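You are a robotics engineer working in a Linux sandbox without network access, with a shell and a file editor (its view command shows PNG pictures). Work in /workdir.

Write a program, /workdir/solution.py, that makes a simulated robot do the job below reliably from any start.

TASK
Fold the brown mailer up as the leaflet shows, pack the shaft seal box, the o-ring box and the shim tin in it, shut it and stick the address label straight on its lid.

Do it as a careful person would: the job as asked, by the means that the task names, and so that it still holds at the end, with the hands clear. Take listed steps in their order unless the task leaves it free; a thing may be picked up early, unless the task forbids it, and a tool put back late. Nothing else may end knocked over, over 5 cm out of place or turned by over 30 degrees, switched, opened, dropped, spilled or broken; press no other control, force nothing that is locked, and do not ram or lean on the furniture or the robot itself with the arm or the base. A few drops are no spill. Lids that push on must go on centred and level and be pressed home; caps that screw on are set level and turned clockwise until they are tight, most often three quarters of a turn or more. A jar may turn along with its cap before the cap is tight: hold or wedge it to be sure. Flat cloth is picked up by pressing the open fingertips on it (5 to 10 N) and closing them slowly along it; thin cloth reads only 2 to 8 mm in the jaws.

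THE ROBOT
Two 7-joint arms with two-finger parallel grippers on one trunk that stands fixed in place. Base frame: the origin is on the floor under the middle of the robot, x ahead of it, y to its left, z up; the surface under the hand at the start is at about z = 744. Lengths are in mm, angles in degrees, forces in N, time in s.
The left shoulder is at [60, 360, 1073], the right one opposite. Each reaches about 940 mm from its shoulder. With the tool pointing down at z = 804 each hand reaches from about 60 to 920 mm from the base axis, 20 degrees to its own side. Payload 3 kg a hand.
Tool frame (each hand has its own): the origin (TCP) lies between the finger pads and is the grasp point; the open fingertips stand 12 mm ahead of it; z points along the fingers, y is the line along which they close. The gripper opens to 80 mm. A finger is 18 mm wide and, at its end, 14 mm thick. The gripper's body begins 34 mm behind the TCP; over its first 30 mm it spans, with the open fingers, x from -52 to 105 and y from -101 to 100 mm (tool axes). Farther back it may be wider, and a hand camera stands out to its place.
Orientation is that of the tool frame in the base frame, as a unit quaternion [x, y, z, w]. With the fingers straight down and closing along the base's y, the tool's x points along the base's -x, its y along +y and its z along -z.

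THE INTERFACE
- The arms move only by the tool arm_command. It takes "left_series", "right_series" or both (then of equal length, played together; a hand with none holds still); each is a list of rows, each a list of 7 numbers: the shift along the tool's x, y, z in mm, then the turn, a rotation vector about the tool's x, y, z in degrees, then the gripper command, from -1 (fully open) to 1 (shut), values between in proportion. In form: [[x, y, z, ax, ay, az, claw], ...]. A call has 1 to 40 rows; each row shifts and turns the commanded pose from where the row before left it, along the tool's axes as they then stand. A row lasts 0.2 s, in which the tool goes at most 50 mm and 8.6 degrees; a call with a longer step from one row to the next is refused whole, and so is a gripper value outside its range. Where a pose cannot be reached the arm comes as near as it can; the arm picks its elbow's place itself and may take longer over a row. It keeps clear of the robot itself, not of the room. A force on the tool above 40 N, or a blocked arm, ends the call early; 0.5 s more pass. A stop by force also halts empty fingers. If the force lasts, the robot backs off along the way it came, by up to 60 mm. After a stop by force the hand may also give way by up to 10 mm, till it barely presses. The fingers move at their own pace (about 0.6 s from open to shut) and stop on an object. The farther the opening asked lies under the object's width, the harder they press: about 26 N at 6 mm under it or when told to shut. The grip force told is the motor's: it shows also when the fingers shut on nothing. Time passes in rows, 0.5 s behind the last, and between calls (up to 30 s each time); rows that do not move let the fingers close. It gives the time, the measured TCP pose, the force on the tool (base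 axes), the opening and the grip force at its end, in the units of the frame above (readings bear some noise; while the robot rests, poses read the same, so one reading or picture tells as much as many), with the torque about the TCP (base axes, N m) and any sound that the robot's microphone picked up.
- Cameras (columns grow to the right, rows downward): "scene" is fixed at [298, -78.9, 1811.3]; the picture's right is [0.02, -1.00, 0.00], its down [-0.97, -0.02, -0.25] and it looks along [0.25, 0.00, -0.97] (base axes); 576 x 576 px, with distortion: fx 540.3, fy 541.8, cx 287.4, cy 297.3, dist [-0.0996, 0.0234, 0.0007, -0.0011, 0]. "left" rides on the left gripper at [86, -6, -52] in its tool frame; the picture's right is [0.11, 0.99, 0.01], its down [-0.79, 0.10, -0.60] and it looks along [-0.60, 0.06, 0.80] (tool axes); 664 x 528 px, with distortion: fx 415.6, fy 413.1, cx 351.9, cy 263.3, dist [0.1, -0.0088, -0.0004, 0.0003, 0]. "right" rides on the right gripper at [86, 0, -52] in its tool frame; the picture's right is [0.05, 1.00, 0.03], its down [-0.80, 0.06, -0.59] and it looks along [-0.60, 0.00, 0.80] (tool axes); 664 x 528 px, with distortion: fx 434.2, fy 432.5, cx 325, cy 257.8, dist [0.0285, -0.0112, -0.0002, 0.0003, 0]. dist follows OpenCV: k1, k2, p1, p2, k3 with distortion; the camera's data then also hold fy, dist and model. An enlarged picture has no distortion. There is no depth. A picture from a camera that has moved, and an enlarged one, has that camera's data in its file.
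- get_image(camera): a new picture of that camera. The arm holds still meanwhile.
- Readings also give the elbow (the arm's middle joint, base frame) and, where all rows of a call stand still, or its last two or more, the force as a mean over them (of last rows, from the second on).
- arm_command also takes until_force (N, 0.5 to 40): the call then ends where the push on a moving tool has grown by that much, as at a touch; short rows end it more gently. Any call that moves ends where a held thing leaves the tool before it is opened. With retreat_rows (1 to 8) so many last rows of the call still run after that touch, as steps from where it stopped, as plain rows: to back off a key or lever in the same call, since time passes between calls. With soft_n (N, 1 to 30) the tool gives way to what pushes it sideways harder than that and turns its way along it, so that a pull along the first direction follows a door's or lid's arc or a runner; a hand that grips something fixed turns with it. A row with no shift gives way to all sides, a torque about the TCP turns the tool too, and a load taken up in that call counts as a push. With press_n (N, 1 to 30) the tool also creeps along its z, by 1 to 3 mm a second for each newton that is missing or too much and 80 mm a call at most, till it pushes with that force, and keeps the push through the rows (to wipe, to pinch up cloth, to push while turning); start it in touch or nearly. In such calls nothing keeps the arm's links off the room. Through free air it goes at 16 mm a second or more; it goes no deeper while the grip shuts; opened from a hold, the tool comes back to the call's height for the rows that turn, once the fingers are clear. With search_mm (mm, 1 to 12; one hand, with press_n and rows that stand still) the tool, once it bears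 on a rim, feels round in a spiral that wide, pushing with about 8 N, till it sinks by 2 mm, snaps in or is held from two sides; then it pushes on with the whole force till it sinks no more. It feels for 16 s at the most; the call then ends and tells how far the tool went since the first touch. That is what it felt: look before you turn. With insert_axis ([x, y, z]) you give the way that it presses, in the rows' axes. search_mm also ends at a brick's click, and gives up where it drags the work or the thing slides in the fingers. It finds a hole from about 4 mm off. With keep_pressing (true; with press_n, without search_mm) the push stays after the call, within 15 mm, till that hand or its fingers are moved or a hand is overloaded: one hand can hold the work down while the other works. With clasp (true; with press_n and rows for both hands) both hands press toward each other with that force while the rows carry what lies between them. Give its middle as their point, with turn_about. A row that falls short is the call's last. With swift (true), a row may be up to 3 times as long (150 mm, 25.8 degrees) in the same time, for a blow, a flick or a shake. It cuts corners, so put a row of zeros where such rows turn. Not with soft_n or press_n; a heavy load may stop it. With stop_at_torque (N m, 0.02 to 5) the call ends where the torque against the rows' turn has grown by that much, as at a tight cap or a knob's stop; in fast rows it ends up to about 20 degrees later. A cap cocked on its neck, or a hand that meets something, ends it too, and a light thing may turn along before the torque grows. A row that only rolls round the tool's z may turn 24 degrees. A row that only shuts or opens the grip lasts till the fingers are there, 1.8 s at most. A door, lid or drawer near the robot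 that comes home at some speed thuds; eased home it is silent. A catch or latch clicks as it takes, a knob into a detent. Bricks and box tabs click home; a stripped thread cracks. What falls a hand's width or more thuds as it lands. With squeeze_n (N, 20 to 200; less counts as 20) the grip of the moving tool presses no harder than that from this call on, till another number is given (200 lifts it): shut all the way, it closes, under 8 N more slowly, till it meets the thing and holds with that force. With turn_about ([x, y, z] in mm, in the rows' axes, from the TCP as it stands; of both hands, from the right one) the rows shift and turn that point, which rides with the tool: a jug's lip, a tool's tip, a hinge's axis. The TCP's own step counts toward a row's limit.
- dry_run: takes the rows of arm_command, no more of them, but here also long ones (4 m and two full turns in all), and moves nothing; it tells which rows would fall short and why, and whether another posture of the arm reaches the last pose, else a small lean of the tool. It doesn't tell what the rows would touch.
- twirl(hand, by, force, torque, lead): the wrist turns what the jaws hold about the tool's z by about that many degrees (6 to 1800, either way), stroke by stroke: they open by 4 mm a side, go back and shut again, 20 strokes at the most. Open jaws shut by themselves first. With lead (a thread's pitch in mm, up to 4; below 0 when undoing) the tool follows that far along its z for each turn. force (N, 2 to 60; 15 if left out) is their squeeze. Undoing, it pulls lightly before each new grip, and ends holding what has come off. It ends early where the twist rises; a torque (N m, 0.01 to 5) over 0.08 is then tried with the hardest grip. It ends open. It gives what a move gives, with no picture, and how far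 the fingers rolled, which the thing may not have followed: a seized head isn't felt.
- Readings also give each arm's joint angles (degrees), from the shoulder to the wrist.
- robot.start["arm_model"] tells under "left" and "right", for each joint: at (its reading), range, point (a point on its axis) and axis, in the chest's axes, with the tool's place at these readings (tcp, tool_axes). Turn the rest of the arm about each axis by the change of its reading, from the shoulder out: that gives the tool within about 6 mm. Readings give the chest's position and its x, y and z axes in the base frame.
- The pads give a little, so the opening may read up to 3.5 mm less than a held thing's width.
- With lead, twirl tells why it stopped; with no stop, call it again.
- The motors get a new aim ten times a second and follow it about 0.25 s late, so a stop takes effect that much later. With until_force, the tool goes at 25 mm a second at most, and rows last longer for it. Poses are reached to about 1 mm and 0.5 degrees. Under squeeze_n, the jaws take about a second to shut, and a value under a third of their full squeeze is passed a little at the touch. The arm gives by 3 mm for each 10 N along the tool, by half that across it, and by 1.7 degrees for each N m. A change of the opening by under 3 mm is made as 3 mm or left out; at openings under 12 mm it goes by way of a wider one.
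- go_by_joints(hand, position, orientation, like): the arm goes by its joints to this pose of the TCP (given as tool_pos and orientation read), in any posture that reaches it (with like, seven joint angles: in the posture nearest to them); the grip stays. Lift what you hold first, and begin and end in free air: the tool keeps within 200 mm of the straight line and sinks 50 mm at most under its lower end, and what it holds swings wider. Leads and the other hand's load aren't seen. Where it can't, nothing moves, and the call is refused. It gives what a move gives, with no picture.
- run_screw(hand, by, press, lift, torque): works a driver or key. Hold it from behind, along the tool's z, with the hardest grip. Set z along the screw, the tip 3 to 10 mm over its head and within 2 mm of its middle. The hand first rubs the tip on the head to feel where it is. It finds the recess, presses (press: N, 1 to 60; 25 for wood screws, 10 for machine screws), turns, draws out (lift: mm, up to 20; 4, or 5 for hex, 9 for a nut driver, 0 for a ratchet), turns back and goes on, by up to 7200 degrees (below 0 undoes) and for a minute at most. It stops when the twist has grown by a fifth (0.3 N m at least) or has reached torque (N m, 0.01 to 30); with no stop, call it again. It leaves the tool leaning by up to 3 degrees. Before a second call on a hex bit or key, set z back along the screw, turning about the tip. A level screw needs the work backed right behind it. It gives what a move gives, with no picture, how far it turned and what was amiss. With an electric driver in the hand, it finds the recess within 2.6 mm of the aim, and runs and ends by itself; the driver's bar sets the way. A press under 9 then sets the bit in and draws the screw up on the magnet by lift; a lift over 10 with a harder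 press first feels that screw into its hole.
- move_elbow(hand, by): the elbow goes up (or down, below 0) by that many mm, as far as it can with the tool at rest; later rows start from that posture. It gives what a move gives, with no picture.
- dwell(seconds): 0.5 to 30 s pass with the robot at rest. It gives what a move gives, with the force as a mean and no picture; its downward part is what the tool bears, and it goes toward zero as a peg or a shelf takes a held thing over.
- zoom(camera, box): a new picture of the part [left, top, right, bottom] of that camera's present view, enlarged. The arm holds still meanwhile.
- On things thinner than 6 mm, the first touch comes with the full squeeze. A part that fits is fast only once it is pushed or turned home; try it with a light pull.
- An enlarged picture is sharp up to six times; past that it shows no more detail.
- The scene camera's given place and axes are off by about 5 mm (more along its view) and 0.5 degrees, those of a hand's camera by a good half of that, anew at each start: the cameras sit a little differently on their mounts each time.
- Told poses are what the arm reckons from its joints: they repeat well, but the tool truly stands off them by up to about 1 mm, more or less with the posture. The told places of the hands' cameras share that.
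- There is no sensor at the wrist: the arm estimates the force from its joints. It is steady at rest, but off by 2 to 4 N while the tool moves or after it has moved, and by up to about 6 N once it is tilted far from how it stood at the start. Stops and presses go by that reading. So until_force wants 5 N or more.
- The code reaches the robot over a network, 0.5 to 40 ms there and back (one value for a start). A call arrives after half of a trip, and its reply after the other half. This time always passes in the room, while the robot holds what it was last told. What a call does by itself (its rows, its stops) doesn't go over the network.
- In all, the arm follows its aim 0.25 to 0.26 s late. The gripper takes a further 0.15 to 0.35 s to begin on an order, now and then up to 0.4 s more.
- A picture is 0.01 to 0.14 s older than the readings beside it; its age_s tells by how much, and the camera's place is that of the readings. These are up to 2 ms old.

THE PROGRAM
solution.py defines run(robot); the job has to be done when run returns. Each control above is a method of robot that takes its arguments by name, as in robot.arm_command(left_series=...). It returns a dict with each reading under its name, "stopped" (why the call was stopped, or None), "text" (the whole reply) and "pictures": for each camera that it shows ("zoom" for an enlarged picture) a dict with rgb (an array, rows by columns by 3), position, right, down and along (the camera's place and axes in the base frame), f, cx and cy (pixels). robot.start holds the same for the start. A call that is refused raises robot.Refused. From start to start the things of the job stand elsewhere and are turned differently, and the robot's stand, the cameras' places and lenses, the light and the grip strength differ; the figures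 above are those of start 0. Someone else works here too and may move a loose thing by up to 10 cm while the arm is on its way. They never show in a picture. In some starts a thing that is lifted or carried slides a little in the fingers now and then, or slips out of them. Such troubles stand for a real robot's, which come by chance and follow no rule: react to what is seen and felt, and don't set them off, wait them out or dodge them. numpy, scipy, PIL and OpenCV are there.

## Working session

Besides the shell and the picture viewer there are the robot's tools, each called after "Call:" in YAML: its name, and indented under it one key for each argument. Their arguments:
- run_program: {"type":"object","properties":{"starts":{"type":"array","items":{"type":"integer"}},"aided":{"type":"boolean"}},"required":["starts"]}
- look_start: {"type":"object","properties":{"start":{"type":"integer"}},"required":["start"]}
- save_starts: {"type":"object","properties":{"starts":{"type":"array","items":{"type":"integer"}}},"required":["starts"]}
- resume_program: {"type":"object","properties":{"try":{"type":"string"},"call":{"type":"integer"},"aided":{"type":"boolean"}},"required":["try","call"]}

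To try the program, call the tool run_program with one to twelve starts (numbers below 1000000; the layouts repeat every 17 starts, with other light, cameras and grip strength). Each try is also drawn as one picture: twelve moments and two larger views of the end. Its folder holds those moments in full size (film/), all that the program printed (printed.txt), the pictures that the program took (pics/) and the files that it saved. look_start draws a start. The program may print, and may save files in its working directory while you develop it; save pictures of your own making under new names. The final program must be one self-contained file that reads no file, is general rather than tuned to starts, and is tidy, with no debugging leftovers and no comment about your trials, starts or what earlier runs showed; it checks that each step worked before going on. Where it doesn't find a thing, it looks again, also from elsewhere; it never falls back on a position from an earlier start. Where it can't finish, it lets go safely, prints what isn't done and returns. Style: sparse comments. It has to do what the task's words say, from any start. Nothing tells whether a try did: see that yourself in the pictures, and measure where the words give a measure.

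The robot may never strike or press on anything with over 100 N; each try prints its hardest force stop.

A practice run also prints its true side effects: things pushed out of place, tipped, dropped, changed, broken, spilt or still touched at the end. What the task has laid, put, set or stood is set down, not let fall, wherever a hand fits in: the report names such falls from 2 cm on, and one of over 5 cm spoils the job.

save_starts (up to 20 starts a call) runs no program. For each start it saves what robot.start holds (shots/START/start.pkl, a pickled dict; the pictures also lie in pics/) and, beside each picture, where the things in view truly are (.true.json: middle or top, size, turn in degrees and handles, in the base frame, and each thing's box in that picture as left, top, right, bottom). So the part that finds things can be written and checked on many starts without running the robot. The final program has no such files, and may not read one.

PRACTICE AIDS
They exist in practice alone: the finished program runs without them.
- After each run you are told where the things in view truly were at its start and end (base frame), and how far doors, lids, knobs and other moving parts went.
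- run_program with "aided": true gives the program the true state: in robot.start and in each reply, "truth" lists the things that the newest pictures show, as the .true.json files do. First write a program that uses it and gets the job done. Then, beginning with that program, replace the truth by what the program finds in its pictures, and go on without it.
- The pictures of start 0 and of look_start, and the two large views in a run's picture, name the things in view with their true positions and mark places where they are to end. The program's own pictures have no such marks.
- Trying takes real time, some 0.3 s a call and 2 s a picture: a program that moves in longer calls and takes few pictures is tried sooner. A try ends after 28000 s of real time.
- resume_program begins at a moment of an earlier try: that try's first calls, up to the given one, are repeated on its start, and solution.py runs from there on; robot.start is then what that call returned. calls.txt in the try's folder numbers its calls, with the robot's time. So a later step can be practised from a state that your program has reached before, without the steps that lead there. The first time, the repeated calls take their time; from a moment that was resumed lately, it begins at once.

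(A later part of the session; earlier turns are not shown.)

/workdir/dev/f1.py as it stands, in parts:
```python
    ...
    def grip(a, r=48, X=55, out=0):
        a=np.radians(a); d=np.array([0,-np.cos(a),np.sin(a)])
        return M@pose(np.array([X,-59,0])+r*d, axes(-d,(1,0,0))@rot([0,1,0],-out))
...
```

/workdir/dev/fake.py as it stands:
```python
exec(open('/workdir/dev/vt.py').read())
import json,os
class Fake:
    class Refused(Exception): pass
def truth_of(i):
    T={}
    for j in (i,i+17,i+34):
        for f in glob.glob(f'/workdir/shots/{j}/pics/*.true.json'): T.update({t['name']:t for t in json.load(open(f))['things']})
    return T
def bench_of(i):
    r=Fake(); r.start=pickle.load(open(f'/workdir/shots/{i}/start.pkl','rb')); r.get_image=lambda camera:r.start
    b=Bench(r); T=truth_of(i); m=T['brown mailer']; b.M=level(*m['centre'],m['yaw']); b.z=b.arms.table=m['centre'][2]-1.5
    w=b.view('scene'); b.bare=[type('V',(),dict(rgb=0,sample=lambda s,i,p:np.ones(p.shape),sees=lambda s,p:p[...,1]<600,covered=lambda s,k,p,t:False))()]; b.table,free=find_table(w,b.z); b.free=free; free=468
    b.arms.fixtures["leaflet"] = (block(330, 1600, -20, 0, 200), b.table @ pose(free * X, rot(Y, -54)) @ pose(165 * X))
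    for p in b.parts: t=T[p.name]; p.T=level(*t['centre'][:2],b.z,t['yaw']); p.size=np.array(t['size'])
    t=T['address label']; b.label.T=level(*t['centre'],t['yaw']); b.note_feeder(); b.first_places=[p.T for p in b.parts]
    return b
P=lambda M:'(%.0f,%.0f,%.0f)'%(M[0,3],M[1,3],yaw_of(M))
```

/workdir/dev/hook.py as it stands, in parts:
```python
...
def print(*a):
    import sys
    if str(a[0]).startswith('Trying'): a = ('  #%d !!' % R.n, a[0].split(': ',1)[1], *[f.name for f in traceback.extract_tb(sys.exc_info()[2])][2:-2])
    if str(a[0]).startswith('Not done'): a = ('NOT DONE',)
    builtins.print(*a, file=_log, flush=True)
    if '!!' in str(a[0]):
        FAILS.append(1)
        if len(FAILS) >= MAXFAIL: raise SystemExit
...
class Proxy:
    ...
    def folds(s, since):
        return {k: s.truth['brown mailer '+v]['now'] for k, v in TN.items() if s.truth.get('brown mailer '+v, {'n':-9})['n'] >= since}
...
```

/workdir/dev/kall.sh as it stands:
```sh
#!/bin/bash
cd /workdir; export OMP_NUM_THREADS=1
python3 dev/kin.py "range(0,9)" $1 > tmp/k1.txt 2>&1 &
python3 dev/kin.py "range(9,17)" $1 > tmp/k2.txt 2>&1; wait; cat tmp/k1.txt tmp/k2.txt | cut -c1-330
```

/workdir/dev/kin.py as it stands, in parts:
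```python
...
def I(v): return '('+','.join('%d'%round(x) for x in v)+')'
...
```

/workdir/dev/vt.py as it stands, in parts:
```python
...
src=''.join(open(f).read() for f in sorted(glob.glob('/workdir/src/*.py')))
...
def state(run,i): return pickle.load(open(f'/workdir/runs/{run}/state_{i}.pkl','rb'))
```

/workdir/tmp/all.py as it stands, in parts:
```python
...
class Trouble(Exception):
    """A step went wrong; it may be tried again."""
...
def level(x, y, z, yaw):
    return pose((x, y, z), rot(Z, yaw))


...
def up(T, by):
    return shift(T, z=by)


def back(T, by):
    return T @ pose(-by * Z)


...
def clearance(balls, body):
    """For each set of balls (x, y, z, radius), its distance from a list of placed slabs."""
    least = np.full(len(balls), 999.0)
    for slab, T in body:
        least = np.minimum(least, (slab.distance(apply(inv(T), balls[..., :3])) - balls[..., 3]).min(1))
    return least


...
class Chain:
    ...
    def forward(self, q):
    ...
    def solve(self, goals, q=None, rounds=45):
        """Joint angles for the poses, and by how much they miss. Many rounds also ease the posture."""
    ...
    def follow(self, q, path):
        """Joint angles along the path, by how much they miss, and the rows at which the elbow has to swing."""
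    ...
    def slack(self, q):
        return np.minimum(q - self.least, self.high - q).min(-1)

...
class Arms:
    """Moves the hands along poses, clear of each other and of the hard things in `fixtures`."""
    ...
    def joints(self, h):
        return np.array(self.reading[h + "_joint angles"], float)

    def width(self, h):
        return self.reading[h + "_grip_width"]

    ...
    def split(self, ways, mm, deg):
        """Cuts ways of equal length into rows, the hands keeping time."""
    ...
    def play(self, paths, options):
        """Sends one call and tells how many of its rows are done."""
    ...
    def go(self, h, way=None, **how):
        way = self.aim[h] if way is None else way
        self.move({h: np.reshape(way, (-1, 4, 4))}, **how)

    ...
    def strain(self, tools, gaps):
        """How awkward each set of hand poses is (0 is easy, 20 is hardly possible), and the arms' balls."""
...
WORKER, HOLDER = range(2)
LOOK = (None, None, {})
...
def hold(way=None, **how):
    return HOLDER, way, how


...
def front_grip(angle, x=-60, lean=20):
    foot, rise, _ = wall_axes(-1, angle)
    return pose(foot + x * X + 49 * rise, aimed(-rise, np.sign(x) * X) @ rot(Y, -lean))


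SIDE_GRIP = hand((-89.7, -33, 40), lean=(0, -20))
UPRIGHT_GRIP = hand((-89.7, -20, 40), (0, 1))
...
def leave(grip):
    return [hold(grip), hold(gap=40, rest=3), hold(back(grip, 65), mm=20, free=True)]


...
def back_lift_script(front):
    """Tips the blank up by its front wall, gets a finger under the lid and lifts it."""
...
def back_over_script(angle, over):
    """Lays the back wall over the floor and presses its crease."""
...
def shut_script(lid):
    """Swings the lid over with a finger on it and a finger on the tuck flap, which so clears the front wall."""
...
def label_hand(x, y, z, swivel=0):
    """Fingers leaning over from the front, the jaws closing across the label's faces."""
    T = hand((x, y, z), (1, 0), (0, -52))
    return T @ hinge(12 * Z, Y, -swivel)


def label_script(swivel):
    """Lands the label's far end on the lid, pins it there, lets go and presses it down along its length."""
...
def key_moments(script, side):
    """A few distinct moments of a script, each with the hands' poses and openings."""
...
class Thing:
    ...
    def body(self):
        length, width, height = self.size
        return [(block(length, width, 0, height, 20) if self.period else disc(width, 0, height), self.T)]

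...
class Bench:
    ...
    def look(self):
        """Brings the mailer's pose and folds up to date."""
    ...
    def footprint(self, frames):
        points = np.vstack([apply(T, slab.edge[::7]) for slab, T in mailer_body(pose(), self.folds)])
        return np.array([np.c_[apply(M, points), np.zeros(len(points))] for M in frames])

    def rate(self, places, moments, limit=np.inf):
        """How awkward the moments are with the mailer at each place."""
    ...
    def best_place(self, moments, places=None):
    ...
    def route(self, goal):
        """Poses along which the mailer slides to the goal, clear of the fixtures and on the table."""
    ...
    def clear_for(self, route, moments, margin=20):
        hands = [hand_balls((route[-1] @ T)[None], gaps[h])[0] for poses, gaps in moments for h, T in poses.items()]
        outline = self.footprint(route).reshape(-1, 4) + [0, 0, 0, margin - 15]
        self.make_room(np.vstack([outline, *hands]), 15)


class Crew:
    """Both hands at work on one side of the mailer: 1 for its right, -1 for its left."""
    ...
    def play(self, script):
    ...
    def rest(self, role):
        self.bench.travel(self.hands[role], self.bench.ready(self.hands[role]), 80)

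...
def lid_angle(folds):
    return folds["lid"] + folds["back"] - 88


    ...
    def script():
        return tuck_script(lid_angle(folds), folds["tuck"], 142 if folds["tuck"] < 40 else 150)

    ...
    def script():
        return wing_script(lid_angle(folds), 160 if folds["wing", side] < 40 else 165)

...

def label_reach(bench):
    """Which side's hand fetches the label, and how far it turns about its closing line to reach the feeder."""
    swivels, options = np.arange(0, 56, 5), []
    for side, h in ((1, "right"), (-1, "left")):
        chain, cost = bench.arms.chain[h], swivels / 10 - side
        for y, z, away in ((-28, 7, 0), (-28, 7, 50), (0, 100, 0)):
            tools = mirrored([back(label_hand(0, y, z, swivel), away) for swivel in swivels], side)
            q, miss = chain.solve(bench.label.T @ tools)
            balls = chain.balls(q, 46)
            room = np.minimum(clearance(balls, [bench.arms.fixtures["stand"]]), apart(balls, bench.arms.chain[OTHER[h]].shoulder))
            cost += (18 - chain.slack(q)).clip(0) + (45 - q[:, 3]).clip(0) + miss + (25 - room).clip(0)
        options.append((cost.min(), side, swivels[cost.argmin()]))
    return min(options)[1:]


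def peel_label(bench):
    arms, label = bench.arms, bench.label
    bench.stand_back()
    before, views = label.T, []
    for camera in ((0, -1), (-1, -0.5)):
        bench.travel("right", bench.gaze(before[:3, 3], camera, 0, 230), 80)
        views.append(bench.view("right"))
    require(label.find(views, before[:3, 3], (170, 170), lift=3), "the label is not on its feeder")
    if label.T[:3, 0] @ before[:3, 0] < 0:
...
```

```bash
cd /workdir && export OMP_NUM_THREADS=1 && cat > tmp/m.py <<'EOF'
exec(open('/workdir/dev/kin.py').read().split("if __name__")[0])
plan_=back_lift_script(75)+back_over_script(42,156)
for i,pl in ((7,(470,160,-90)),(4,(410,100,-75)),(3,(440,250,-90)),(16,(500,250,-105)),(15,(470,130,-90))):
  b=bench_of(i); b.folds['front']=75
  print(i,'table',P(b.table),'label',P(b.label.T))
  for side in (1,-1):
    mom=key_moments([hold(front_grip(75),gap=0)]+plan_,side)
    M,cc=b.best_place(mom)
    print(' side',side,P(M),round(cc),'base',b.rate(M[None],[]).round(), 'parts', [p.name for p in b.parts if clearance(b.footprint([M]),p.body())[0]<30].__len__())
    if cc<25: continue
    for poses,gaps in mom:
      c,balls=b.arms.strain({h:M[None]@T for h,T in poses.items()},gaps)
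      if c.max()>3:
        print('   ',c.round(), *[h[0]+I(T[:3,3])+' s%d'%b.arms.chain[h].slack(b.arms.chain[h].solve([M@T])[0][0]) for h,T in poses.items()],{k:int(clearance(balls,[f])[0]) for k,f in b.arms.fixtures.items() if clearance(balls,[f])[0]<30})
EOF
python3 tmp/m.py
```

```text
7 table (361,83,13) label (715,-159,-78)
 side 1 (470,160,-90) 66 base [2.] parts 1
    [9.] l(-60,-72,47) s19 r(96,264,74) s14 {'feeder': 15, 'label': 15}
    [13.] l(-80,-72,92) s14 r(96,264,74) s14 {'feeder': 15, 'label': 15}
    [14.] l(-45,-12,135) s22 r(46,239,74) s14 {'feeder': 11, 'label': 11}
    [14.] l(-80,-40,142) s21 r(46,239,74) s14 {'feeder': 11, 'label': 11}
    [14.] l(-45,-12,40) s28 r(46,239,74) s14 {'feeder': 11, 'label': 11}
 side -1 (470,130,-90) 6 base [2.] parts 1
4 table (264,0,0) label (527,-319,-120)
 side 1 (410,-50,-90) 138 base [0.] parts 0
    [7.] l(-45,-12,135) s22 r(46,239,74) s17 {'feeder': 14, 'label': 14}
    [7.] l(-80,-40,142) s32 r(46,239,74) s17 {'feeder': 14, 'label': 14}
    [15.] l(-45,-12,40) s11 r(46,239,74) s17 {'feeder': 14, 'label': 14}
    [19.] l(-45,-12,8) s7 r(61,-26,185) s15 {}
    [17.] l(-45,-12,8) s7 r(46,207,124) s19 {}
    [17.] l(-45,-12,8) s7 r(44,163,161) s23 {}
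    [17.] l(-45,-12,8) s7 r(44,109,185) s27 {}
    [17.] l(-45,-12,8) s7 r(50,51,195) s27 {}
    [17.] l(-45,-12,8) s7 r(94,183,217) s22 {}
 side -1 (410,100,-75) 42 base [6.] parts 3
    [15.] r(45,-12,8) s24 l(-61,-26,185) s8 {}
    [7.] r(190,0,8) s40 l(-49,-153,147) s12 {}
3 table (251,-24,-6) label (513,-346,-117)
 side 1 (410,40,-90) 113 base [7.] parts 1
    [11.] l(-60,-72,47) s18 r(96,264,74) s17 {'leaflet': 11, 'feeder': 12, 'label': 27}
    [14.] l(-80,-72,92) s14 r(96,264,74) s17 {'leaflet': 11, 'feeder': 12, 'label': 27}
    [6.] l(-45,-12,40) s13 r(46,239,74) s16 {'feeder': 27}
    [12.] l(-45,-12,8) s10 r(61,-26,185) s22 {}
    [12.] l(-45,-12,8) s10 r(46,207,124) s18 {}
    [12.] l(-45,-12,8) s10 r(44,163,161) s21 {}
    [12.] l(-45,-12,8) s10 r(44,109,185) s23 {}
    [12.] l(-45,-12,8) s10 r(50,51,195) s27 {}
    [12.] l(-45,-12,8) s10 r(94,183,217) s23 {}
 side -1 (440,250,-90) 34 base [23.] parts 3
    [6.] r(190,0,8) s42 l(-49,-153,147) s13 {}
16 table (420,101,14) label (738,-91,-117)
 side 1 (500,250,-105) 132 base [3.] parts 2
    [4.] l(-60,-72,47) s21 r(96,239,184) s14 {}
    [41.] l(-60,-72,47) s21 r(96,264,74) s10 {'feeder': -3, 'label': -1}
    [41.] l(-80,-72,92) s21 r(96,264,74) s10 {'feeder': -3, 'label': -1}
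    [14.] l(-45,-12,135) s25 r(46,239,74) s9 {'feeder': 29, 'label': 22}
    [14.] l(-80,-40,142) s27 r(46,239,74) s9 {'feeder': 29, 'label': 22}
    [14.] l(-45,-12,40) s27 r(46,239,74) s9 {'feeder': 29, 'label': 22}
    [13.] l(-45,-12,8) s28 r(46,207,124) s9 {'label': 27}
 side -1 (500,190,-90) 5 base [2.] parts 1
15 table (341,79,13) label (635,-177,-94)
 side 1 (470,130,-90) 57 base [0.] parts 0
    [8.] l(-60,-72,47) s20 r(96,264,74) s15 {'feeder': 16, 'label': 16}
    [10.] l(-80,-72,92) s15 r(96,264,74) s15 {'feeder': 16, 'label': 16}
    [13.] l(-45,-12,135) s24 r(46,239,74) s14 {'feeder': 11, 'label': 11}
    [13.] l(-80,-40,142) s23 r(46,239,74) s14 {'feeder': 11, 'label': 11}
    [13.] l(-45,-12,40) s26 r(46,239,74) s14 {'feeder': 11, 'label': 11}
 side -1 (440,100,-75) 15 base [0.] parts 0
```

```bash
cd /workdir && export OMP_NUM_THREADS=1 && cat > tmp/m.py <<'EOF'
exec(open('/workdir/dev/kin.py').read().split("if __name__")[0])
b=bench_of(7); c=b.arms.chain['left']
xs=(350,380,410,440,470); ys=(-100,0,100,160,250)
for name,T in (('20 back70',back(front_grip(75),70)),('20 up45',up(front_grip(75),45)),('20 0',front_grip(75)),('0 back50',back(front_grip(75,lean=0),50)),('-15 back50',back(front_grip(75,lean=-15),50))):
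    print(name)
    for x in xs:
        q,m=c.solve([level(x,y,b.z+1.5,-90)@T for y in ys])
        print('  ',x,*['%3d(j%d)%s'%(c.slack(qq),1+np.minimum(qq-c.least,c.high-qq).argmin(),'!' if mm>2 else ' ') for qq,mm in zip(q,m)])
EOF
python3 tmp/m.py
```

```text
20 back70
   350  21(j4)    7(j4)    0(j4)!   0(j1)! -10(j6) 
   380  23(j4)   11(j4)    1(j4)    0(j4)! -10(j6) 
   410  26(j4)   14(j4)    5(j4)    0(j4)  -11(j6) 
   440  28(j6)   17(j4)    9(j4)    4(j4)  -13(j6) 
   470  26(j6)   21(j4)   13(j4)    9(j4)  -15(j6) 
20 up45
   350  27(j4)   13(j4)    4(j4)    0(j4)!   0(j4)!
   380  29(j4)   16(j4)    7(j4)    2(j4)    0(j4)!
   410  30(j6)   20(j4)   11(j4)    6(j4)    2(j4) 
   440  28(j6)   23(j4)   14(j4)   10(j4)    6(j4) 
   470  26(j6)   27(j6)   18(j4)   14(j4)   11(j4) 
20 0
   350  30(j4)   17(j4)    8(j4)    4(j4)    1(j4) 
   380  32(j4)   20(j4)   11(j4)    8(j4)    4(j4) 
   410  32(j6)   23(j4)   14(j4)   11(j4)    8(j4) 
   440  30(j6)   26(j4)   18(j4)   15(j4)   12(j4) 
   470  28(j6)   29(j6)   22(j4)   19(j4)   16(j4) 
0 back50
   350  30(j4)   15(j4)    1(j4)    0(j4)!  -9(j2) 
   380  32(j4)   18(j4)    5(j4)    0(j4)!  -5(j2) 
   410  35(j4)   20(j4)    8(j4)    3(j4)   -3(j6) 
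   440  37(j2)   24(j4)   12(j4)    7(j4)   -2(j6) 
   470  39(j2)   27(j4)   17(j4)   12(j4)    8(j4) 
-15 back50
   350  38(j2)   23(j4)    9(j4)    0(j4)    0(j4)!
   380  38(j2)   26(j4)   12(j4)    4(j4)  -16(j2)!
   410  39(j2)   28(j4)   15(j4)    8(j4)  -10(j2)!
   440  40(j2)   31(j4)   18(j4)   12(j4)   -6(j2) 
   470  41(j2)   34(j2)   22(j4)   16(j4)   -2(j2) 
```

```bash
cd /workdir && dev/ed <<'EOF'
@@@
    def take(self, grip, script, later=()):
...
        self.held = bench.M
        if np.abs
===
    def approach(self, grip):
        return key_moments([hold(back(grip, 50), gap=44)], self.side)

    def reach_cost(self, grip):
        return self.bench.rate(self.bench.M[None], self.approach(grip))[0]

    def take(self, grip, script, later=()):
        """Takes the mailer at grip() and carries it to where the script and some later moments are easiest."""
        bench, partner = self.bench, Crew(self.bench, -self.side)
        handover = self.reach_cost(grip()) > partner.reach_cost(grip()) + 16
        moments = key_moments([hold(grip(), gap=0)] + script, self.side) + self.approach(grip()) * handover
        place, _ = bench.best_place([*moments, *later])
        bench.clear_for(bench.route(place), moments)
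        if handover:
            partner.carry(grip, place)
            partner.play(leave(partner.grip))
        self.carry(grip, place)

    def carry(self, grip, place):
        bench, holder = self.bench, self.hands[HOLDER]
        self.rest(WORKER)
        self.play([hold(back(grip(), 50), gap=44, far=True), LOOK])
        self.grip, self.front = grip(), bench.folds["front"]
        self.play([hold([back(self.grip, 50), self.grip], mm=25), hold(gap=0, rest=3)])
        if not 1 < bench.arms.width(holder) < 14:
            raise Trouble("the mailer's wall is not gripped")
        self.held = bench.M
        if np.abs
@@@
            bench.arms.go(holder, [*up(tools, 3), tools[-1]], mm=12, deg=3)
===
            bench.arms.go(holder, [*up(tools, 3), up(tools[-1], -4), up(tools[-1], -4), tools[-1]], mm=12, deg=3)
@@@
    costs = {side: bench.best_place(key_moments([hold(grip)] + script, side))[1]
...
    return Crew(bench, min(costs, key=costs.get))
===
    def cost(crew):
        return bench.best_place(key_moments([hold(grip)] + script, crew.side))[1] + min(crew.reach_cost(grip), 16)

    return min(Crew(bench, 1), Crew(bench, -1), key=cost)
@@@
        crew.take(lambda: front_grip(folds["front"]), plan)
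===
        crew.take(lambda: front_grip(folds["front"]), plan, Crew(bench, 1).approach(front_grip(folds["front"])))
@@@
    return [hold(grip), hold(gap=40, rest=3), hold(back(grip, 65), mm=20, free=True)]
===
    return [hold(grip), hold(gap=40, rest=3), hold(back(grip, 55), mm=20, free=True)]
EOF
dev/kall.sh
```

```text
Traceback (most recent call last):
  File "/workdir/dev/kin.py", line 88, in <module>
    for i in eval(sys.argv[1]): sim(i,int(sys.argv[2]) if len(sys.argv)>2 else 99)
                                ~~~^^^^^^^^^^^^^^^^^^^^^^^^^^^^^^^^^^^^^^^^^^^^^^^
  File "/workdir/dev/kin.py", line 80, in sim
    try: act(b,*d)
         ~~~^^^^^^
  File "/workdir/tmp/all.py", line 1579, in raise_back_wall
    crew.take(lambda: front_grip(folds["front"]), plan, Crew(bench, 1).approach(front_grip(folds["front"])))
    ~~~~~~~~~^^^^^^^^^^^^^^^^^^^^^^^^^^^^^^^^^^^^^^^^^^^^^^^^^^^^^^^^^^^^^^^^^^^^^^^^^^^^^^^^^^^^^^^^^^^^^^^
  File "/workdir/tmp/all.py", line 1453, in take
    moments = key_moments([hold(grip(), gap=0)] + script, self.side) + self.approach(grip()) * handover
                                                                       ~~~~~~~~~~~~~~~~~~~~~~^~~~~~~~~~
TypeError: can't multiply sequence by non-int of type 'numpy.bool'
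Traceback (most recent call last):
  File "/workdir/dev/kin.py", line 88, in <module>
    for i in eval(sys.argv[1]): sim(i,int(sys.argv[2]) if len(sys.argv)>2 else 99)
                                ~~~^^^^^^^^^^^^^^^^^^^^^^^^^^^^^^^^^^^^^^^^^^^^^^^
  File "/workdir/dev/kin.py", line 80, in sim
    try: act(b,*d)
         ~~~^^^^^^
  File "/workdir/tmp/all.py", line 1579, in raise_back_wall
    crew.take(lambda: front_grip(folds["front"]), plan, Crew(bench, 1).approach(front_grip(folds["front"])))
    ~~~~~~~~~^^^^^^^^^^^^^^^^^^^^^^^^^^^^^^^^^^^^^^^^^^^^^^^^^^^^^^^^^^^^^^^^^^^^^^^^^^^^^^^^^^^^^^^^^^^^^^^
  File "/workdir/tmp/all.py", line 1453, in take
    moments = key_moments([hold(grip(), gap=0)] + script, self.side) + self.approach(grip()) * handover
                                                                       ~~~~~~~~~~~~~~~~~~~~~~^~~~~~~~~~
TypeError: can't multiply sequence by non-int of type 'numpy.bool'
```

```bash
cd /workdir && dev/ed <<'EOF'
@@@
    def take(self, grip, script, later=()):
===
    def take(self, grip, script, later=(), press=0):
@@@
        moments = key_moments([hold(grip(), gap=0)] + script, self.side) + self.approach(grip()) * handover
        place, _ = bench.best_place([*moments, *later])
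===
        moments = key_moments([hold(grip(), gap=0)] + script, self.side)
        place, _ = bench.best_place([*moments, *self.approach(grip()), *later])
@@@
        self.carry(grip, place)

===
        self.carry(grip, place)
        self.play([hold(up(self.grip, -press)), LOOK])

@@@
            bench.arms.go(holder, [*up(tools, 3), up(tools[-1], -4), up(tools[-1], -4), tools[-1]], mm=12, deg=3)
            self.held = bench.M = place
            self.rest(WORKER)
        bench.look()
===
            bench.arms.go(holder, [*up(tools, 3), tools[-1]], mm=12, deg=3)
            self.held = bench.M = place
            self.rest(WORKER)
@@@
    crew.take(lambda: SIDE_GRIP, script())
===
    crew.take(lambda: SIDE_GRIP, script(), press=4)
@@@
        crew.play([hold(up(SIDE_GRIP, -4))] + script() + leave(SIDE_GRIP))
===
        crew.play(script() + leave(SIDE_GRIP))
@@@
 * (side > 0) + script())
===
 * (side > 0) + script(), press=4)
@@@
        crew.play([hold(up(UPRIGHT_GRIP, -4))] + script() + leave(UPRIGHT_GRIP))
===
        crew.play(script() + leave(UPRIGHT_GRIP))
@@@
key_moments(label_script(swivel), side))
===
key_moments(label_script(swivel), side), press=4)
@@@
        crew.play([hold(up(SIDE_GRIP, -4))] + shut_script(lid_angle(folds)))
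===
        crew.play(shut_script(lid_angle(folds)))
EOF
dev/kall.sh
```

```text
0 t645 e33 JJ.1.2a.3.4a.5.6.7.8a.9a.10a.11.12
1 t221 e16 J.1aaa.2 c38(440,130,-90).3FAIL a pose is out of reach [('fold_side', 1596), ('take', 1459), ('carry', 1465), ('play', 1439), ('travel', 1272), ('go', 413)]stand23Tl(-293,66,322)r(260,-103,322)
2 t671 e38 J.1.2 c35(500,100,-90)a.3a.4a.5.6.7.8a.9a.10a.11.12J
    sl rT(234,261,186) z(-9,-1) q(-44,65,66,107,-160,-10,20) M(498,251,-120)
3 t701 e47 JJ.1 c32(357,-7,-86)aa
    sl rT(221,-18,207) z(-2,0) q(-99,71,118,174,-58,65,-19) M(359,19,-106) r0 feeder17l(-165,84,14)r(165,-84,14) .2 c97(410,70,-90) c32(440,250,-90) c46(410,70,-75).3
    sl lT(-77,-86,169) z(3,3) q(-81,72,99,172,-103,59,22) M(414,74,-76).4.5.6.7.8a.9a.10a.11.12
4 t653 e47 JJ.1
    sl lT(-208,-12,244) z(3,1) q(-105,71,119,173,-61,57,-10) M(368,-8,-80).2 c82(410,100,-90) c42(410,100,-75) c50(410,70,-75)aa
    sl rT(144,-74,220) z(-3,2) q(-102,61,111,174,-66,40,-22) M(369,-9,-81).3
    sl lT(-153,-56,251) z(3,0) q(-107,63,124,174,-57,47,9) M(441,67,-61).4.5.6.7.8a.9a.10a.11.12
5 t662 e36 JJ.1aaa.2 c34(470,10,-90).3.4.5.6.7.8a.9a.10a.11.12
6 t660 e36 JJ.1aJ
    sl rT(55,-109,108) z(0,4) q(-59,-10,103,156,-71,9,24) M(455,-6,-89).2 c34(470,130,-90)a.3.4a.5.6.7.8a.9a.10a.11.12
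7 t674 e25 JJ.1aa.2 c65(470,160,-90).3
    sl l(-107,-41,50) z(3,4) q(-17,27,33,164,5,-30,-74) M(470,104,-92).4a.5.6.7.8a.9a.10a.11.12
8 t668 e37 J.1 c54(413,98,-73)aa.2 c42(470,130,-90) c27(440,220,-90) c53(440,220,-90).3 r-7 feeder6l(-60,-61,45)r(198,-104,42) .4.5.6.7.8a.9a.10a.11.12
9 t672 e32 J.1aaa.2 c28(440,130,-90).3
    sl l(-86,-33,51) z(3,3) q(3,21,9,160,-29,-22,-39) M(468,102,-91).4a.5.6.7.8a.9a.10a.11.12
10 t659 e24 JJ.1.2aa.3.4a.5.6.7.8a.9a.10a.11.12
11 t680 e25 JJ.1.2 c33(560,10,-90)aa LEFT12 .3a.4a LEFT12 .5.6.7.8a.9a.10a.11.12
12 t675 e33 JJ.1J
    sl rT(55,-109,108) z(0,4) q(-72,-8,131,153,-49,27,39) M(417,-27,-114).2 c28(470,130,-90)aaa LEFT5 
    sl rT(194,23,220) z(-4,0) q(-108,61,110,171,-69,43,-10) M(420,-25,-114).3.4a LEFT14 .5.6.7.8a.9a.10a.11.12
13 t664 e24 JJ.1aa r1 label13l(-160,81,22)r(165,-84,22) .2a.3.4.5.6.7.8a.9a.10a.11.12
14 t649 e28 JJ.1a.2.3.4a.5.6.7.8a.9a.10a.11.12
15 t647 e32 J.1.2 c57(470,130,-90).3a.4a.5.6.7.8a.9a.10a.11.12
16 t641 e26 JJ.1a.2 c130(500,250,-105).3.4.5.6.7.8a.9a.10a.11.12
```

```bash
cd /workdir && export OMP_NUM_THREADS=1 && V=e python3 dev/kin.py "[1]" 3 | tail -8 | cut -c1-250; V=e python3 dev/kin.py "[7]" 3 | grep -A4 -B2 "\.3"| cut -c1-250
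```

```text
 er -49 (-47,25,101,144,-55,37,18)->(-42,41,98,142,-70,50,26).2 c38(440,130,-90) c11(440,250,-90) c24(440,70,-75)
 er -44 (3,40,42,130,-109,17,46)->(-11,51,57,132,-111,30,38)
 er -34 (-20,47,52,135,-110,17,18)->(-27,55,58,137,-110,25,13)
 el -75 (-129,61,122,153,-31,64,-57)->(-119,76,117,151,-44,74,-45)
 er -36 (-34,55,58,139,-113,17,10)->(-40,64,63,140,-113,25,3)
 el -58 (-64,69,68,133,-43,11,-6)->(-67,79,71,130,-63,19,8)
 el 33 (-116,82,116,151,-49,79,-42)->(-120,75,118,151,-43,73,-46).3 c2(500,70,-75)
 el -0 (-106,-1,132,153,-129,-7,81)->(-104,-1,131,152,-131,-7,84)FAIL a pose is out of reach [('fold_side', 1596), ('take', 1459), ('carry', 1465), ('play', 1439), ('travel', 1272), ('go', 413)]stand23Tl(-293,66,322)r(260,-103,322)
 el -79 (-102,18,129,164,-71,22,14)->(-77,46,102,162,-89,51,20).2 c65(470,160,-90) c5(470,130,-90) c7(470,100,-90)
 er -26 (-50,40,71,149,-84,17,-9)->(-53,47,74,148,-88,24,-8)
 el 18 (-52,83,70,96,-20,44,-13)->(-50,80,68,97,-14,43,-17).3 c3(530,190,-75)
 el -1 (-27,14,41,171,-21,-22,-63)->(-32,15,48,172,-15,-22,-68)
 er 20 (-10,79,72,67,-51,63,-58)->(-7,73,63,68,-40,59,-62)
 er -31 (-8,62,43,98,-50,18,-1)->(-15,70,52,96,-66,25,6)
 er -46 (-28,42,56,125,-34,17,32)->(-36,54,64,122,-56,25,46)
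```

```bash
cd /workdir && dev/ed <<'EOF'
@@@
            faults.append(max((wanted - room).max(), miss.max() - 5))
===
            slack = self.chain[h].slack(q)
            faults.append(max((wanted - room).max(), miss.max() - 5, 2 * (min(8, slack[0]) - slack.min())))
@@@
        for height in (max(start[2, 3], goal[2, 3]), self.z + 170, self.z + 290):
===
        ways += [[up(start, a), up(goal, b), goal] for a, b in ((0, 50), (50, 0), (50, 50), (0, 110), (110, 0))]
        for height in (max(start[2, 3], goal[2, 3]), self.z + 170, self.z + 290):
EOF
dev/kall.sh
```

```text
0 t644 e30 JJ.1.2a.3.4a.5.6.7.8a.9a.10a.11.12
1 t684 e38 J.1aaa.2 c38(440,130,-90).3.4.5.6.7.8a.9a.10a.11.12
    sl rT(287,-113,221) z(0,0) q(-127,69,125,173,-53,73,21) M(500,-78,-105)
2 t669 e40 J.1.2 c35(500,100,-90)a.3a.4a.5.6.7.8a.9a.10a.11.12J
    sl rT(234,261,186) z(-9,-1) q(-44,65,66,107,-160,-10,20) M(498,251,-120)
3 t705 e49 JJ.1 c32(357,-7,-86)aa r0 feeder17l(-165,84,23)r(165,-84,23) .2 c97(410,70,-90) c32(440,250,-90) c46(410,70,-75).3
    sl lT(-77,-86,169) z(3,3) q(-81,72,98,172,-103,59,22) M(414,74,-76).4.5.6.7.8a.9a.10a.11.12
4 t659 e43 JJ.1.2 c82(410,100,-90) c42(410,100,-75) c50(410,70,-75)aa.3
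    miss5 lT (-77,-82,93) cam(-9,1) z(3,2) q(-41,17,68,159,-133,12,77).4.5.6.7.8a.9a.10a.11.12
5 t663 e35 JJ.1aaa.2 c34(470,10,-90).3.4.5.6.7.8a.9a.10a.11.12
6 t662 e34 JJ.1aJ
    sl rT(55,-109,108) z(0,4) q(-59,-10,103,156,-71,9,24) M(455,-6,-89).2 c34(470,130,-90)a.3.4a.5.6.7.8a.9a.10a.11.12
7 t676 e24 JJ.1aa.2 c65(470,160,-90).3
    miss6 lT (-77,-87,92) cam(-9,1) z(3,3) q(-24,13,37,171,-23,-22,-61).4a.5.6.7.8a.9a.10a.11.12
8 t668 e37 J.1 c54(413,98,-73)aa.2 c42(470,130,-90) c27(440,220,-90) c53(440,220,-90).3 r-7 feeder6l(-60,-61,45)r(198,-104,42) .4.5.6.7.8a.9a.10a.11.12
9 t671 e30 J.1aaa.2 c28(440,130,-90).3
    sl l(-86,-33,51) z(3,3) q(3,21,9,160,-29,-22,-39) M(468,102,-91).4a.5.6.7.8a.9a.10a.11.12
10 t661 e28 JJ.1.2aa.3.4a.5.6.7.8a.9a.10a.11.12
11 t680 e25 JJ.1.2 c33(560,10,-90)aa LEFT12 .3a.4a LEFT12 .5.6.7.8a.9a.10a.11.12
12 t676 e36 JJ.1.2 c28(470,130,-90)aaa LEFT5 J
    sl rT(77,-81,93) z(-3,2) q(-115,-12,158,146,-139,0,115) M(420,-25,-114).3.4a LEFT14 .5.6.7.8a.9a.10a.11.12
13 t666 e24 JJ.1aa r1 label13l(-160,81,14)r(165,-84,14) .2a.3.4.5.6.7.8a.9a.10a.11.12
14 t647 e27 JJ.1a.2.3.4a.5.6.7.8a.9a.10a.11.12
15 t647 e33 J.1.2 c57(470,130,-90).3a.4a.5.6.7.8a.9a.10a.11.12
16 t644 e29 JJ.1a.2 c130(500,250,-105).3.4.5.6.7.8a.9a.10a.11.12
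```

```bash
cd /workdir && export OMP_NUM_THREADS=1 && cat > tmp/pre.py <<'EOF'
_ch=Arms.choose
def ch(s,h,ways,gap,body):
    w=_ch(s,h,ways,gap,body)
    path=[s.aim[h]]+s.split({h:w},25,8)[h]; q,m,pa=s.chain[h].follow(s.joints(h),path)
    if s.chain[h].slack(q).min()<5:
        print('way',[i for i,x in enumerate(ways) if x is w],'pauses',pa)
        for i in list(range(0,len(q),2))+[-1]: print('  ',i,I(path[i][:3,3]),I(q[i]),round(m[i]),I(s.chain[h].solve([path[i]])[0][0]))
    return w
Arms.choose=ch
EOF
PRE="exec(open('tmp/pre.py').read())" python3 dev/kin.py "[7,12]" 3
```

```text
7 t285 e13 JJ.1aa.2 c65(470,160,-90).3
    miss6 lT (-77,-87,92) cam(-9,1) z(3,3) q(-24,13,37,171,-23,-22,-61)
12 t300 e17 JJ.1.2 c28(470,130,-90)aaa LEFT5 J
    sl rT(77,-81,93) z(-3,2) q(-115,-12,158,146,-139,0,115) M(420,-25,-114).3
```

```bash
cd /workdir && export OMP_NUM_THREADS=1 && sed -i 's/if s.chain\[h\].slack(q).min()<5:/if pa and abs(path[-1][2,3]-s.table-93)<4:/' tmp/pre.py && PRE="exec(open('tmp/pre.py').read())" python3 dev/kin.py "[7,12]" 3
```

```text
way [0] pauses [11]
   0 (452,390,1063) (-122,62,117,147,-35,67,-56) 0 (-117,72,115,146,-43,73,-49)
   2 (441,358,1027) (-122,62,115,154,-39,59,-55) 0 (-117,72,111,152,-49,66,-47)
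   4 (431,327,992) (-120,59,111,159,-45,50,-53) 0 (-115,73,107,158,-57,60,-44)
   6 (421,295,957) (-117,54,107,164,-51,39,-50) 0 (-112,70,101,162,-66,53,-40)
   8 (411,263,921) (-111,45,100,167,-59,26,-44) 0 (-107,64,94,164,-75,43,-35)
   10 (400,232,886) (-97,30,89,167,-68,8,-34) 0 (-97,54,86,164,-87,30,-25)
   12 (390,200,851) (-82,48,75,161,-105,23,-7) 0 (-82,47,75,161,-105,22,-6)
   -1 (385,184,833) (-76,51,71,159,-114,26,1) 0 (-75,48,71,159,-114,23,3)
7 t285 e13 JJ.1aa.2 c65(470,160,-90).3
    miss6 lT (-77,-87,92) cam(-9,1) z(3,3) q(-24,13,37,171,-23,-22,-61)
way [6] pauses [20]
   0 (399,-331,1056) (-118,78,119,156,-45,73,-39) 0 (-118,78,119,156,-45,73,-39)
   2 (392,-308,1056) (-117,78,121,159,-46,70,-35) 0 (-117,78,121,159,-46,71,-35)
   4 (378,-263,1056) (-115,75,125,163,-47,65,-26) 0 (-112,79,123,162,-50,68,-24)
   6 (364,-219,1056) (-111,71,129,165,-48,59,-17) 0 (-104,79,125,164,-55,67,-11)
   8 (350,-174,1056) (-106,65,133,166,-49,54,-7) 0 (-94,78,125,164,-62,68,2)
   10 (336,-129,1056) (-101,58,138,165,-49,49,3) 0 (-83,76,125,162,-67,69,15)
   12 (321,-84,1056) (-97,49,142,162,-49,45,13) 0 (-72,70,125,159,-71,70,27)
   14 (314,-62,1033) (-95,41,143,162,-52,40,20) 0 (-68,66,122,159,-75,67,33)
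   16 (314,-62,987) (-96,33,140,164,-58,30,24) 0 (-67,62,114,161,-82,61,37)
   18 (314,-62,942) (-98,22,138,165,-66,18,32) 0 (-65,55,106,162,-90,53,42)
   20 (314,-62,896) (-61,42,97,161,-97,40,50) 0 (-60,47,96,161,-99,44,49)
   22 (314,-62,850) (-49,40,83,159,-109,38,59) 0 (-48,38,83,158,-108,36,60)
   -1 (314,-62,827) (-43,42,77,157,-114,39,63) 0 (-42,38,76,157,-114,35,65)
way [0] pauses [12]
   0 (507,517,1056) (-118,56,104,129,-34,71,-72) 0 (-116,62,105,129,-39,74,-68)
   2 (496,482,1023) (-120,57,104,138,-37,63,-68) 0 (-117,64,104,137,-44,67,-63)
   4 (484,447,991) (-121,56,102,146,-42,54,-64) 0 (-118,65,101,145,-50,60,-59)
   6 (472,412,958) (-120,53,100,152,-47,45,-59) 0 (-118,63,98,151,-56,52,-53)
   8 (461,377,925) (-117,49,95,158,-53,34,-53) 0 (-115,62,93,156,-65,45,-45)
   10 (449,342,893) (-109,40,88,161,-60,21,-44) 0 (-110,56,86,159,-76,35,-35)
   12 (437,307,860) (-99,47,77,159,-89,23,-19) 0 (-99,48,78,159,-89,24,-19)
   14 (426,272,827) (-87,49,70,157,-110,24,2) 0 (-86,48,69,157,-110,23,3)
   -1 (426,272,827) (-87,49,70,157,-110,24,2) 0 (-86,48,69,157,-110,23,3)
12 t300 e17 JJ.1.2 c28(470,130,-90)aaa LEFT5 J
    sl rT(77,-81,93) z(-3,2) q(-115,-12,158,146,-139,0,115) M(420,-25,-114).3
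```

```bash
cd /workdir && dev/ed <<'EOF'
@@@
        angles, misses, pauses, limit = [], [], [], 16
...
            angles.append(q)
===
        angles, misses, pauses, limits = [], [], [], self.ROOMY
        for row, T in enumerate(path):
            (q,), (miss,) = self.solve([T], q, 3)
            cramped = self.margins(q) < limits
            if cramped.any():
                (eased,), (error,) = self.solve([T], q, 30)
                if (self.margins(eased) - self.margins(q))[cramped].max() > 3:
                    q, miss = eased, error
                    pauses.append(row)
                limits = np.minimum(self.ROOMY, self.margins(q) - 2)
            angles.append(q)
@@@
    def slack(self, q):
        return np.minimum(q - self.least, self.high - q).min(-1)
===
    def margins(self, q):
        return np.minimum(q - self.least, self.high - q)

    def slack(self, q):
        return self.margins(q).min(-1)
@@@
    PULL = np.array([0.05, 0.4, 0.4, 0.05, 0.3, 0.2, 0.03])
===
    PULL = np.array([0.05, 0.4, 0.4, 0.05, 0.3, 0.2, 0.03])
    ROOMY = np.array([16, 34, 16, 16, 16, 18, 16])
EOF
dev/kall.sh
```

```text
0 t663 e33 JJ.1.2a.3.4a.5.6.7.8a.9a.10a.11.12
1 t700 e43 J.1aaa.2 c38(440,130,-90).3.4.5.6.7.8a.9a.10a.11.12
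    sl rT(287,-113,221) z(0,0) q(-125,71,123,173,-55,75,22) M(500,-78,-105)
2 t686 e41 J.1.2 c35(500,100,-90)a.3a.4a.5.6.7.8a.9a.10a.11.12J
    miss13 rT (208,226,185) cam(3,9) z(-9,0) q(-20,42,39,132,-42,-33,-75)
3 t735 e70 JJ.1 c32(357,-7,-86)aa r0 feeder17l(-165,84,23)r(165,-84,23) .2 c97(410,70,-90) c32(440,250,-90) c46(410,70,-75).3
    sl lT(-77,-86,207) z(3,3) q(-86,68,110,172,-90,55,18) M(414,74,-76).4.5.6.7.8a.9a.10a.11.12
4 t683 e62 JJ.1
    miss25 lT (-55,-109,108) cam(-10,0) z(0,4) q(-21,6,83,156,-72,32,47).2 c82(410,100,-90) c42(410,100,-75) c50(410,70,-75)aa.3
    sl lT(-77,-82,210) z(3,2) q(-108,36,134,174,-68,20,13) M(405,68,-75).4.5.6.7.8a.9a.10a.11.12
5 t686 e40 JJ.1aaa.2 c34(470,10,-90).3.4.5.6.7.8a.9a.10a.11.12
6 t678 e43 JJ.1a.2 c34(470,130,-90)a.3.4a.5.6.7.8a.9a.10a.11.12
7 t703 e39 JJ.1aa.2 c65(470,160,-90).3.4a.5.6.7.8a.9a.10a.11.12
8 t688 e39 J.1 c54(413,98,-73)aa.2 c42(470,130,-90) c27(440,220,-90) c53(440,220,-90).3 r-7 feeder6l(-60,-61,45)r(198,-104,42) .4.5.6.7.8a.9a.10a.11.12
9 t692 e32 J.1aaa.2 c28(440,130,-90).3.4a.5.6.7.8a.9a.10a.11.12
10 t682 e30 JJ.1.2aa.3.4a.5.6.7.8a.9a.10a.11.12
11 t703 e37 JJ.1.2 c33(560,10,-90)aa LEFT12 .3a.4a LEFT12 .5.6.7.8a.9a.10a.11.12
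12 t700 e43 JJ.1.2 c28(470,130,-90)aaa LEFT5 .3.4a LEFT14 .5.6.7.8a.9a.10a.11.12
13 t688 e28 JJ.1aa r1 label13l(-160,81,14)r(165,-84,14) .2a.3.4.5.6.7.8a.9a.10a.11.12
14 t667 e34 JJ.1a.2.3.4a.5.6.7.8a.9a.10a.11.12
15 t667 e40 J.1.2 c57(470,130,-90).3a.4a.5.6.7.8a.9a.10a.11.12
16 t662 e34 JJ.1a.2 c130(500,250,-105).3.4.5.6.7.8a.9a.10a.11.12
```

```bash
cd /workdir && export OMP_NUM_THREADS=1 && cat > tmp/m.py <<'EOF'
exec(open('/workdir/dev/kin.py').read().split("if __name__")[0])
import inspect
s=src[src.index('def label_reach'):src.index('def peel_label')].replace('return min(options)[1:]','return options')
exec(s)
for i in range(17):
  b=bench_of(i)
  o=label_reach(b); c,side,sw=o[0]
  q,m=b.arms.chain['right'].solve([b.label.T@back(label_hand(0,-28,7,sw),50)])
  print(i,'table',P(b.table),'label',P(b.label.T),[(round(c),int(s)) for c,_,s in o],I(q[0]))
EOF
python3 tmp/m.py; python3 - <<'EOF'
exec(open('/workdir/dev/fake.py').read())
S=state('079_start7',12); print(P(S['things'][3][0]),P(S['M']))
EOF
grep -A30 "\[12\]" runs/079_start7/log.txt | cut -c1-260
```

```text
0 table (356,-41,-6) label (621,-365,-129) [(-1, 0), (1, 0)] (-45,23,58,143,-112,56,52)
1 table (281,-25,-5) label (342,-312,-103) [(89, 45), (2, 10)] (-133,63,24,169,-143,-12,-70)
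2 table (365,48,7) label (680,-230,-50) [(3, 40), (4, 25)] (-72,80,69,113,-16,43,-157)
3 table (251,-24,-6) label (513,-346,-117) [(44, 45), (1, 0)] (-130,96,49,158,-155,19,-34)
4 table (264,0,0) label (527,-319,-120) [(23, 0), (1, 0)] (-62,22,80,159,-118,60,59)
5 table (314,5,1) label (581,-270,-96) [(1, 0), (1, 0)] (-69,30,77,155,-144,48,46)
6 table (334,62,10) label (678,-276,-94) [(-1, 0), (1, 0)] (-60,38,66,139,-143,41,35)
7 table (361,83,13) label (715,-159,-78) [(1, 0), (1, 0)] (-49,52,63,127,-146,37,20)
8 table (316,39,7) label (456,-200,-78) [(17, 30), (1, 0)] (-109,84,53,161,-145,17,-45)
9 table (276,-74,-15) label (561,-312,-131) [(-1, 0), (1, 0)] (-44,21,68,149,-103,63,57)
10 table (403,-28,-4) label (570,-322,-106) [(0, 0), (1, 0)] (-76,26,82,157,-137,50,49)
11 table (364,-170,-25) label (566,-310,-92) [(14, 25), (1, 0)] (-107,84,63,150,-150,22,-26)
12 table (301,-72,-14) label (523,-415,-83) [(3, 10), (4, 30)] (-126,80,61,155,-140,19,-50)
13 table (402,-14,-2) label (679,-348,-109) [(-1, 0), (52, 15)] (-54,32,58,138,-135,46,43)
14 table (367,-71,-11) label (618,-299,-106) [(-1, 0), (1, 0)] (-57,25,67,148,-134,48,49)
15 table (341,79,13) label (635,-177,-94) [(-1, 0), (1, 0)] (-41,31,62,141,-133,47,44)
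16 table (420,101,14) label (738,-91,-117) [(-1, 0), (1, 0)] (-2,44,42,107,-102,64,38)
(714,-158,-79) (466,188,-106)
[12] #475 t760 
  #506 !! a pose is out of reach play go
  #512 !! a pose is out of reach play travel go
  #518 !! a pose is out of reach play travel go
NOT DONE
  #521 !! a pose is out of reach stand_back travel go
end #521 t821 cpu 42 real 1357
```

```bash
cd /workdir && export OMP_NUM_THREADS=1 && V=e python3 dev/kin.py "[4]" 1 | tail -12 | cut -c1-200; cat > tmp/m.py <<'EOF'
exec(open('/workdir/dev/kin.py').read().split("if __name__")[0])
b=bench_of(4); c=b.arms.chain['left']
q=np.array([-21,6,83,156,-72,32,47.]); T=c.forward(q[None])[0][0]; q=c.solve([T])[0][0]; print(I(q))
for sg in (1,-1):
  qq=q.copy(); prev=None
  for k in range(40):
    Tq,Pp,Ax=c.forward(qq[None]); n=np.linalg.svd(np.dstack([np.cross(Ax,Tq[:,None,:3,3]-Pp)/300,Ax])[0].T)[2][-1]
    n*=np.sign(n@prev) if prev is not None else sg*np.sign(n[1]); prev=n
    if k%4==0: print(sg,I(qq),I(Pp[0,3]))
    qq=c.solve([T],qq+4*n,3)[0][0]
EOF
python3 tmp/m.py
```

```text
 er 3 (-121,82,126,164,-41,72,-34)->(-121,82,126,164,-41,72,-34)
 el -104 (-107,67,144,169,-43,61,-10)->(-86,85,131,166,-61,82,4)
 el -41 (-21,6,83,156,-72,32,47)->(-26,30,88,154,-86,54,52)
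 el -26 (-21,29,66,153,-91,32,45)->(-27,38,72,153,-95,41,45)
 el -25 (-34,34,80,155,-88,40,41)->(-36,43,82,155,-92,48,41)
 el 23 (-77,74,129,161,-59,77,10)->(-80,70,131,161,-56,73,7)
 el 38 (-88,79,129,164,-56,76,0)->(-96,72,134,165,-50,68,-5)
 el 26 (-102,80,130,166,-50,71,-12)->(-106,76,132,167,-46,68,-15)
 el 29 (-112,82,128,166,-46,72,-23)->(-117,76,131,167,-40,67,-27)
 el -6 (-121,80,126,165,-40,71,-34)->(-121,80,126,165,-40,71,-34)
 er -30 (-125,76,129,165,-36,68,-39)->(-121,82,126,164,-42,72,-34)
    miss25 lT (-55,-109,108) cam(-10,0) z(0,4) q(-21,6,83,156,-72,32,47)
(-26,34,88,155,-88,57,52)
1 (-26,34,88,155,-88,57,52) (258,366,1333)
1 (-27,46,89,155,-93,68,52) (300,389,1293)
1 (-27,57,89,155,-97,78,51) (334,408,1244)
1 (-28,68,89,155,-102,88,50) (359,423,1189)
1 (-28,80,89,156,-107,98,48) (373,433,1129)
1 (-28,91,89,157,-112,108,45) (377,437,1068)
1 (-29,99,88,157,-117,116,42) (373,438,1021)
1 (-29,99,88,157,-117,116,42) (373,438,1021)
1 (-29,99,88,157,-117,116,42) (373,438,1021)
1 (-29,99,88,157,-117,116,42) (373,438,1021)
-1 (-26,34,88,155,-88,57,52) (258,366,1333)
-1 (-26,23,87,155,-83,47,51) (211,341,1362)
-1 (-24,12,86,155,-77,38,49) (161,315,1380)
-1 (-18,4,80,156,-70,30,46) (120,294,1387)
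-1 (-7,2,70,156,-68,28,45) (108,288,1388)
-1 (4,1,58,157,-68,28,45) (104,286,1388)
-1 (15,1,47,157,-67,27,44) (103,286,1388)
-1 (26,1,36,157,-67,27,44) (102,285,1388)
-1 (38,1,25,157,-67,27,44) (101,285,1388)
-1 (49,1,13,157,-67,27,44) (100,285,1388)
```

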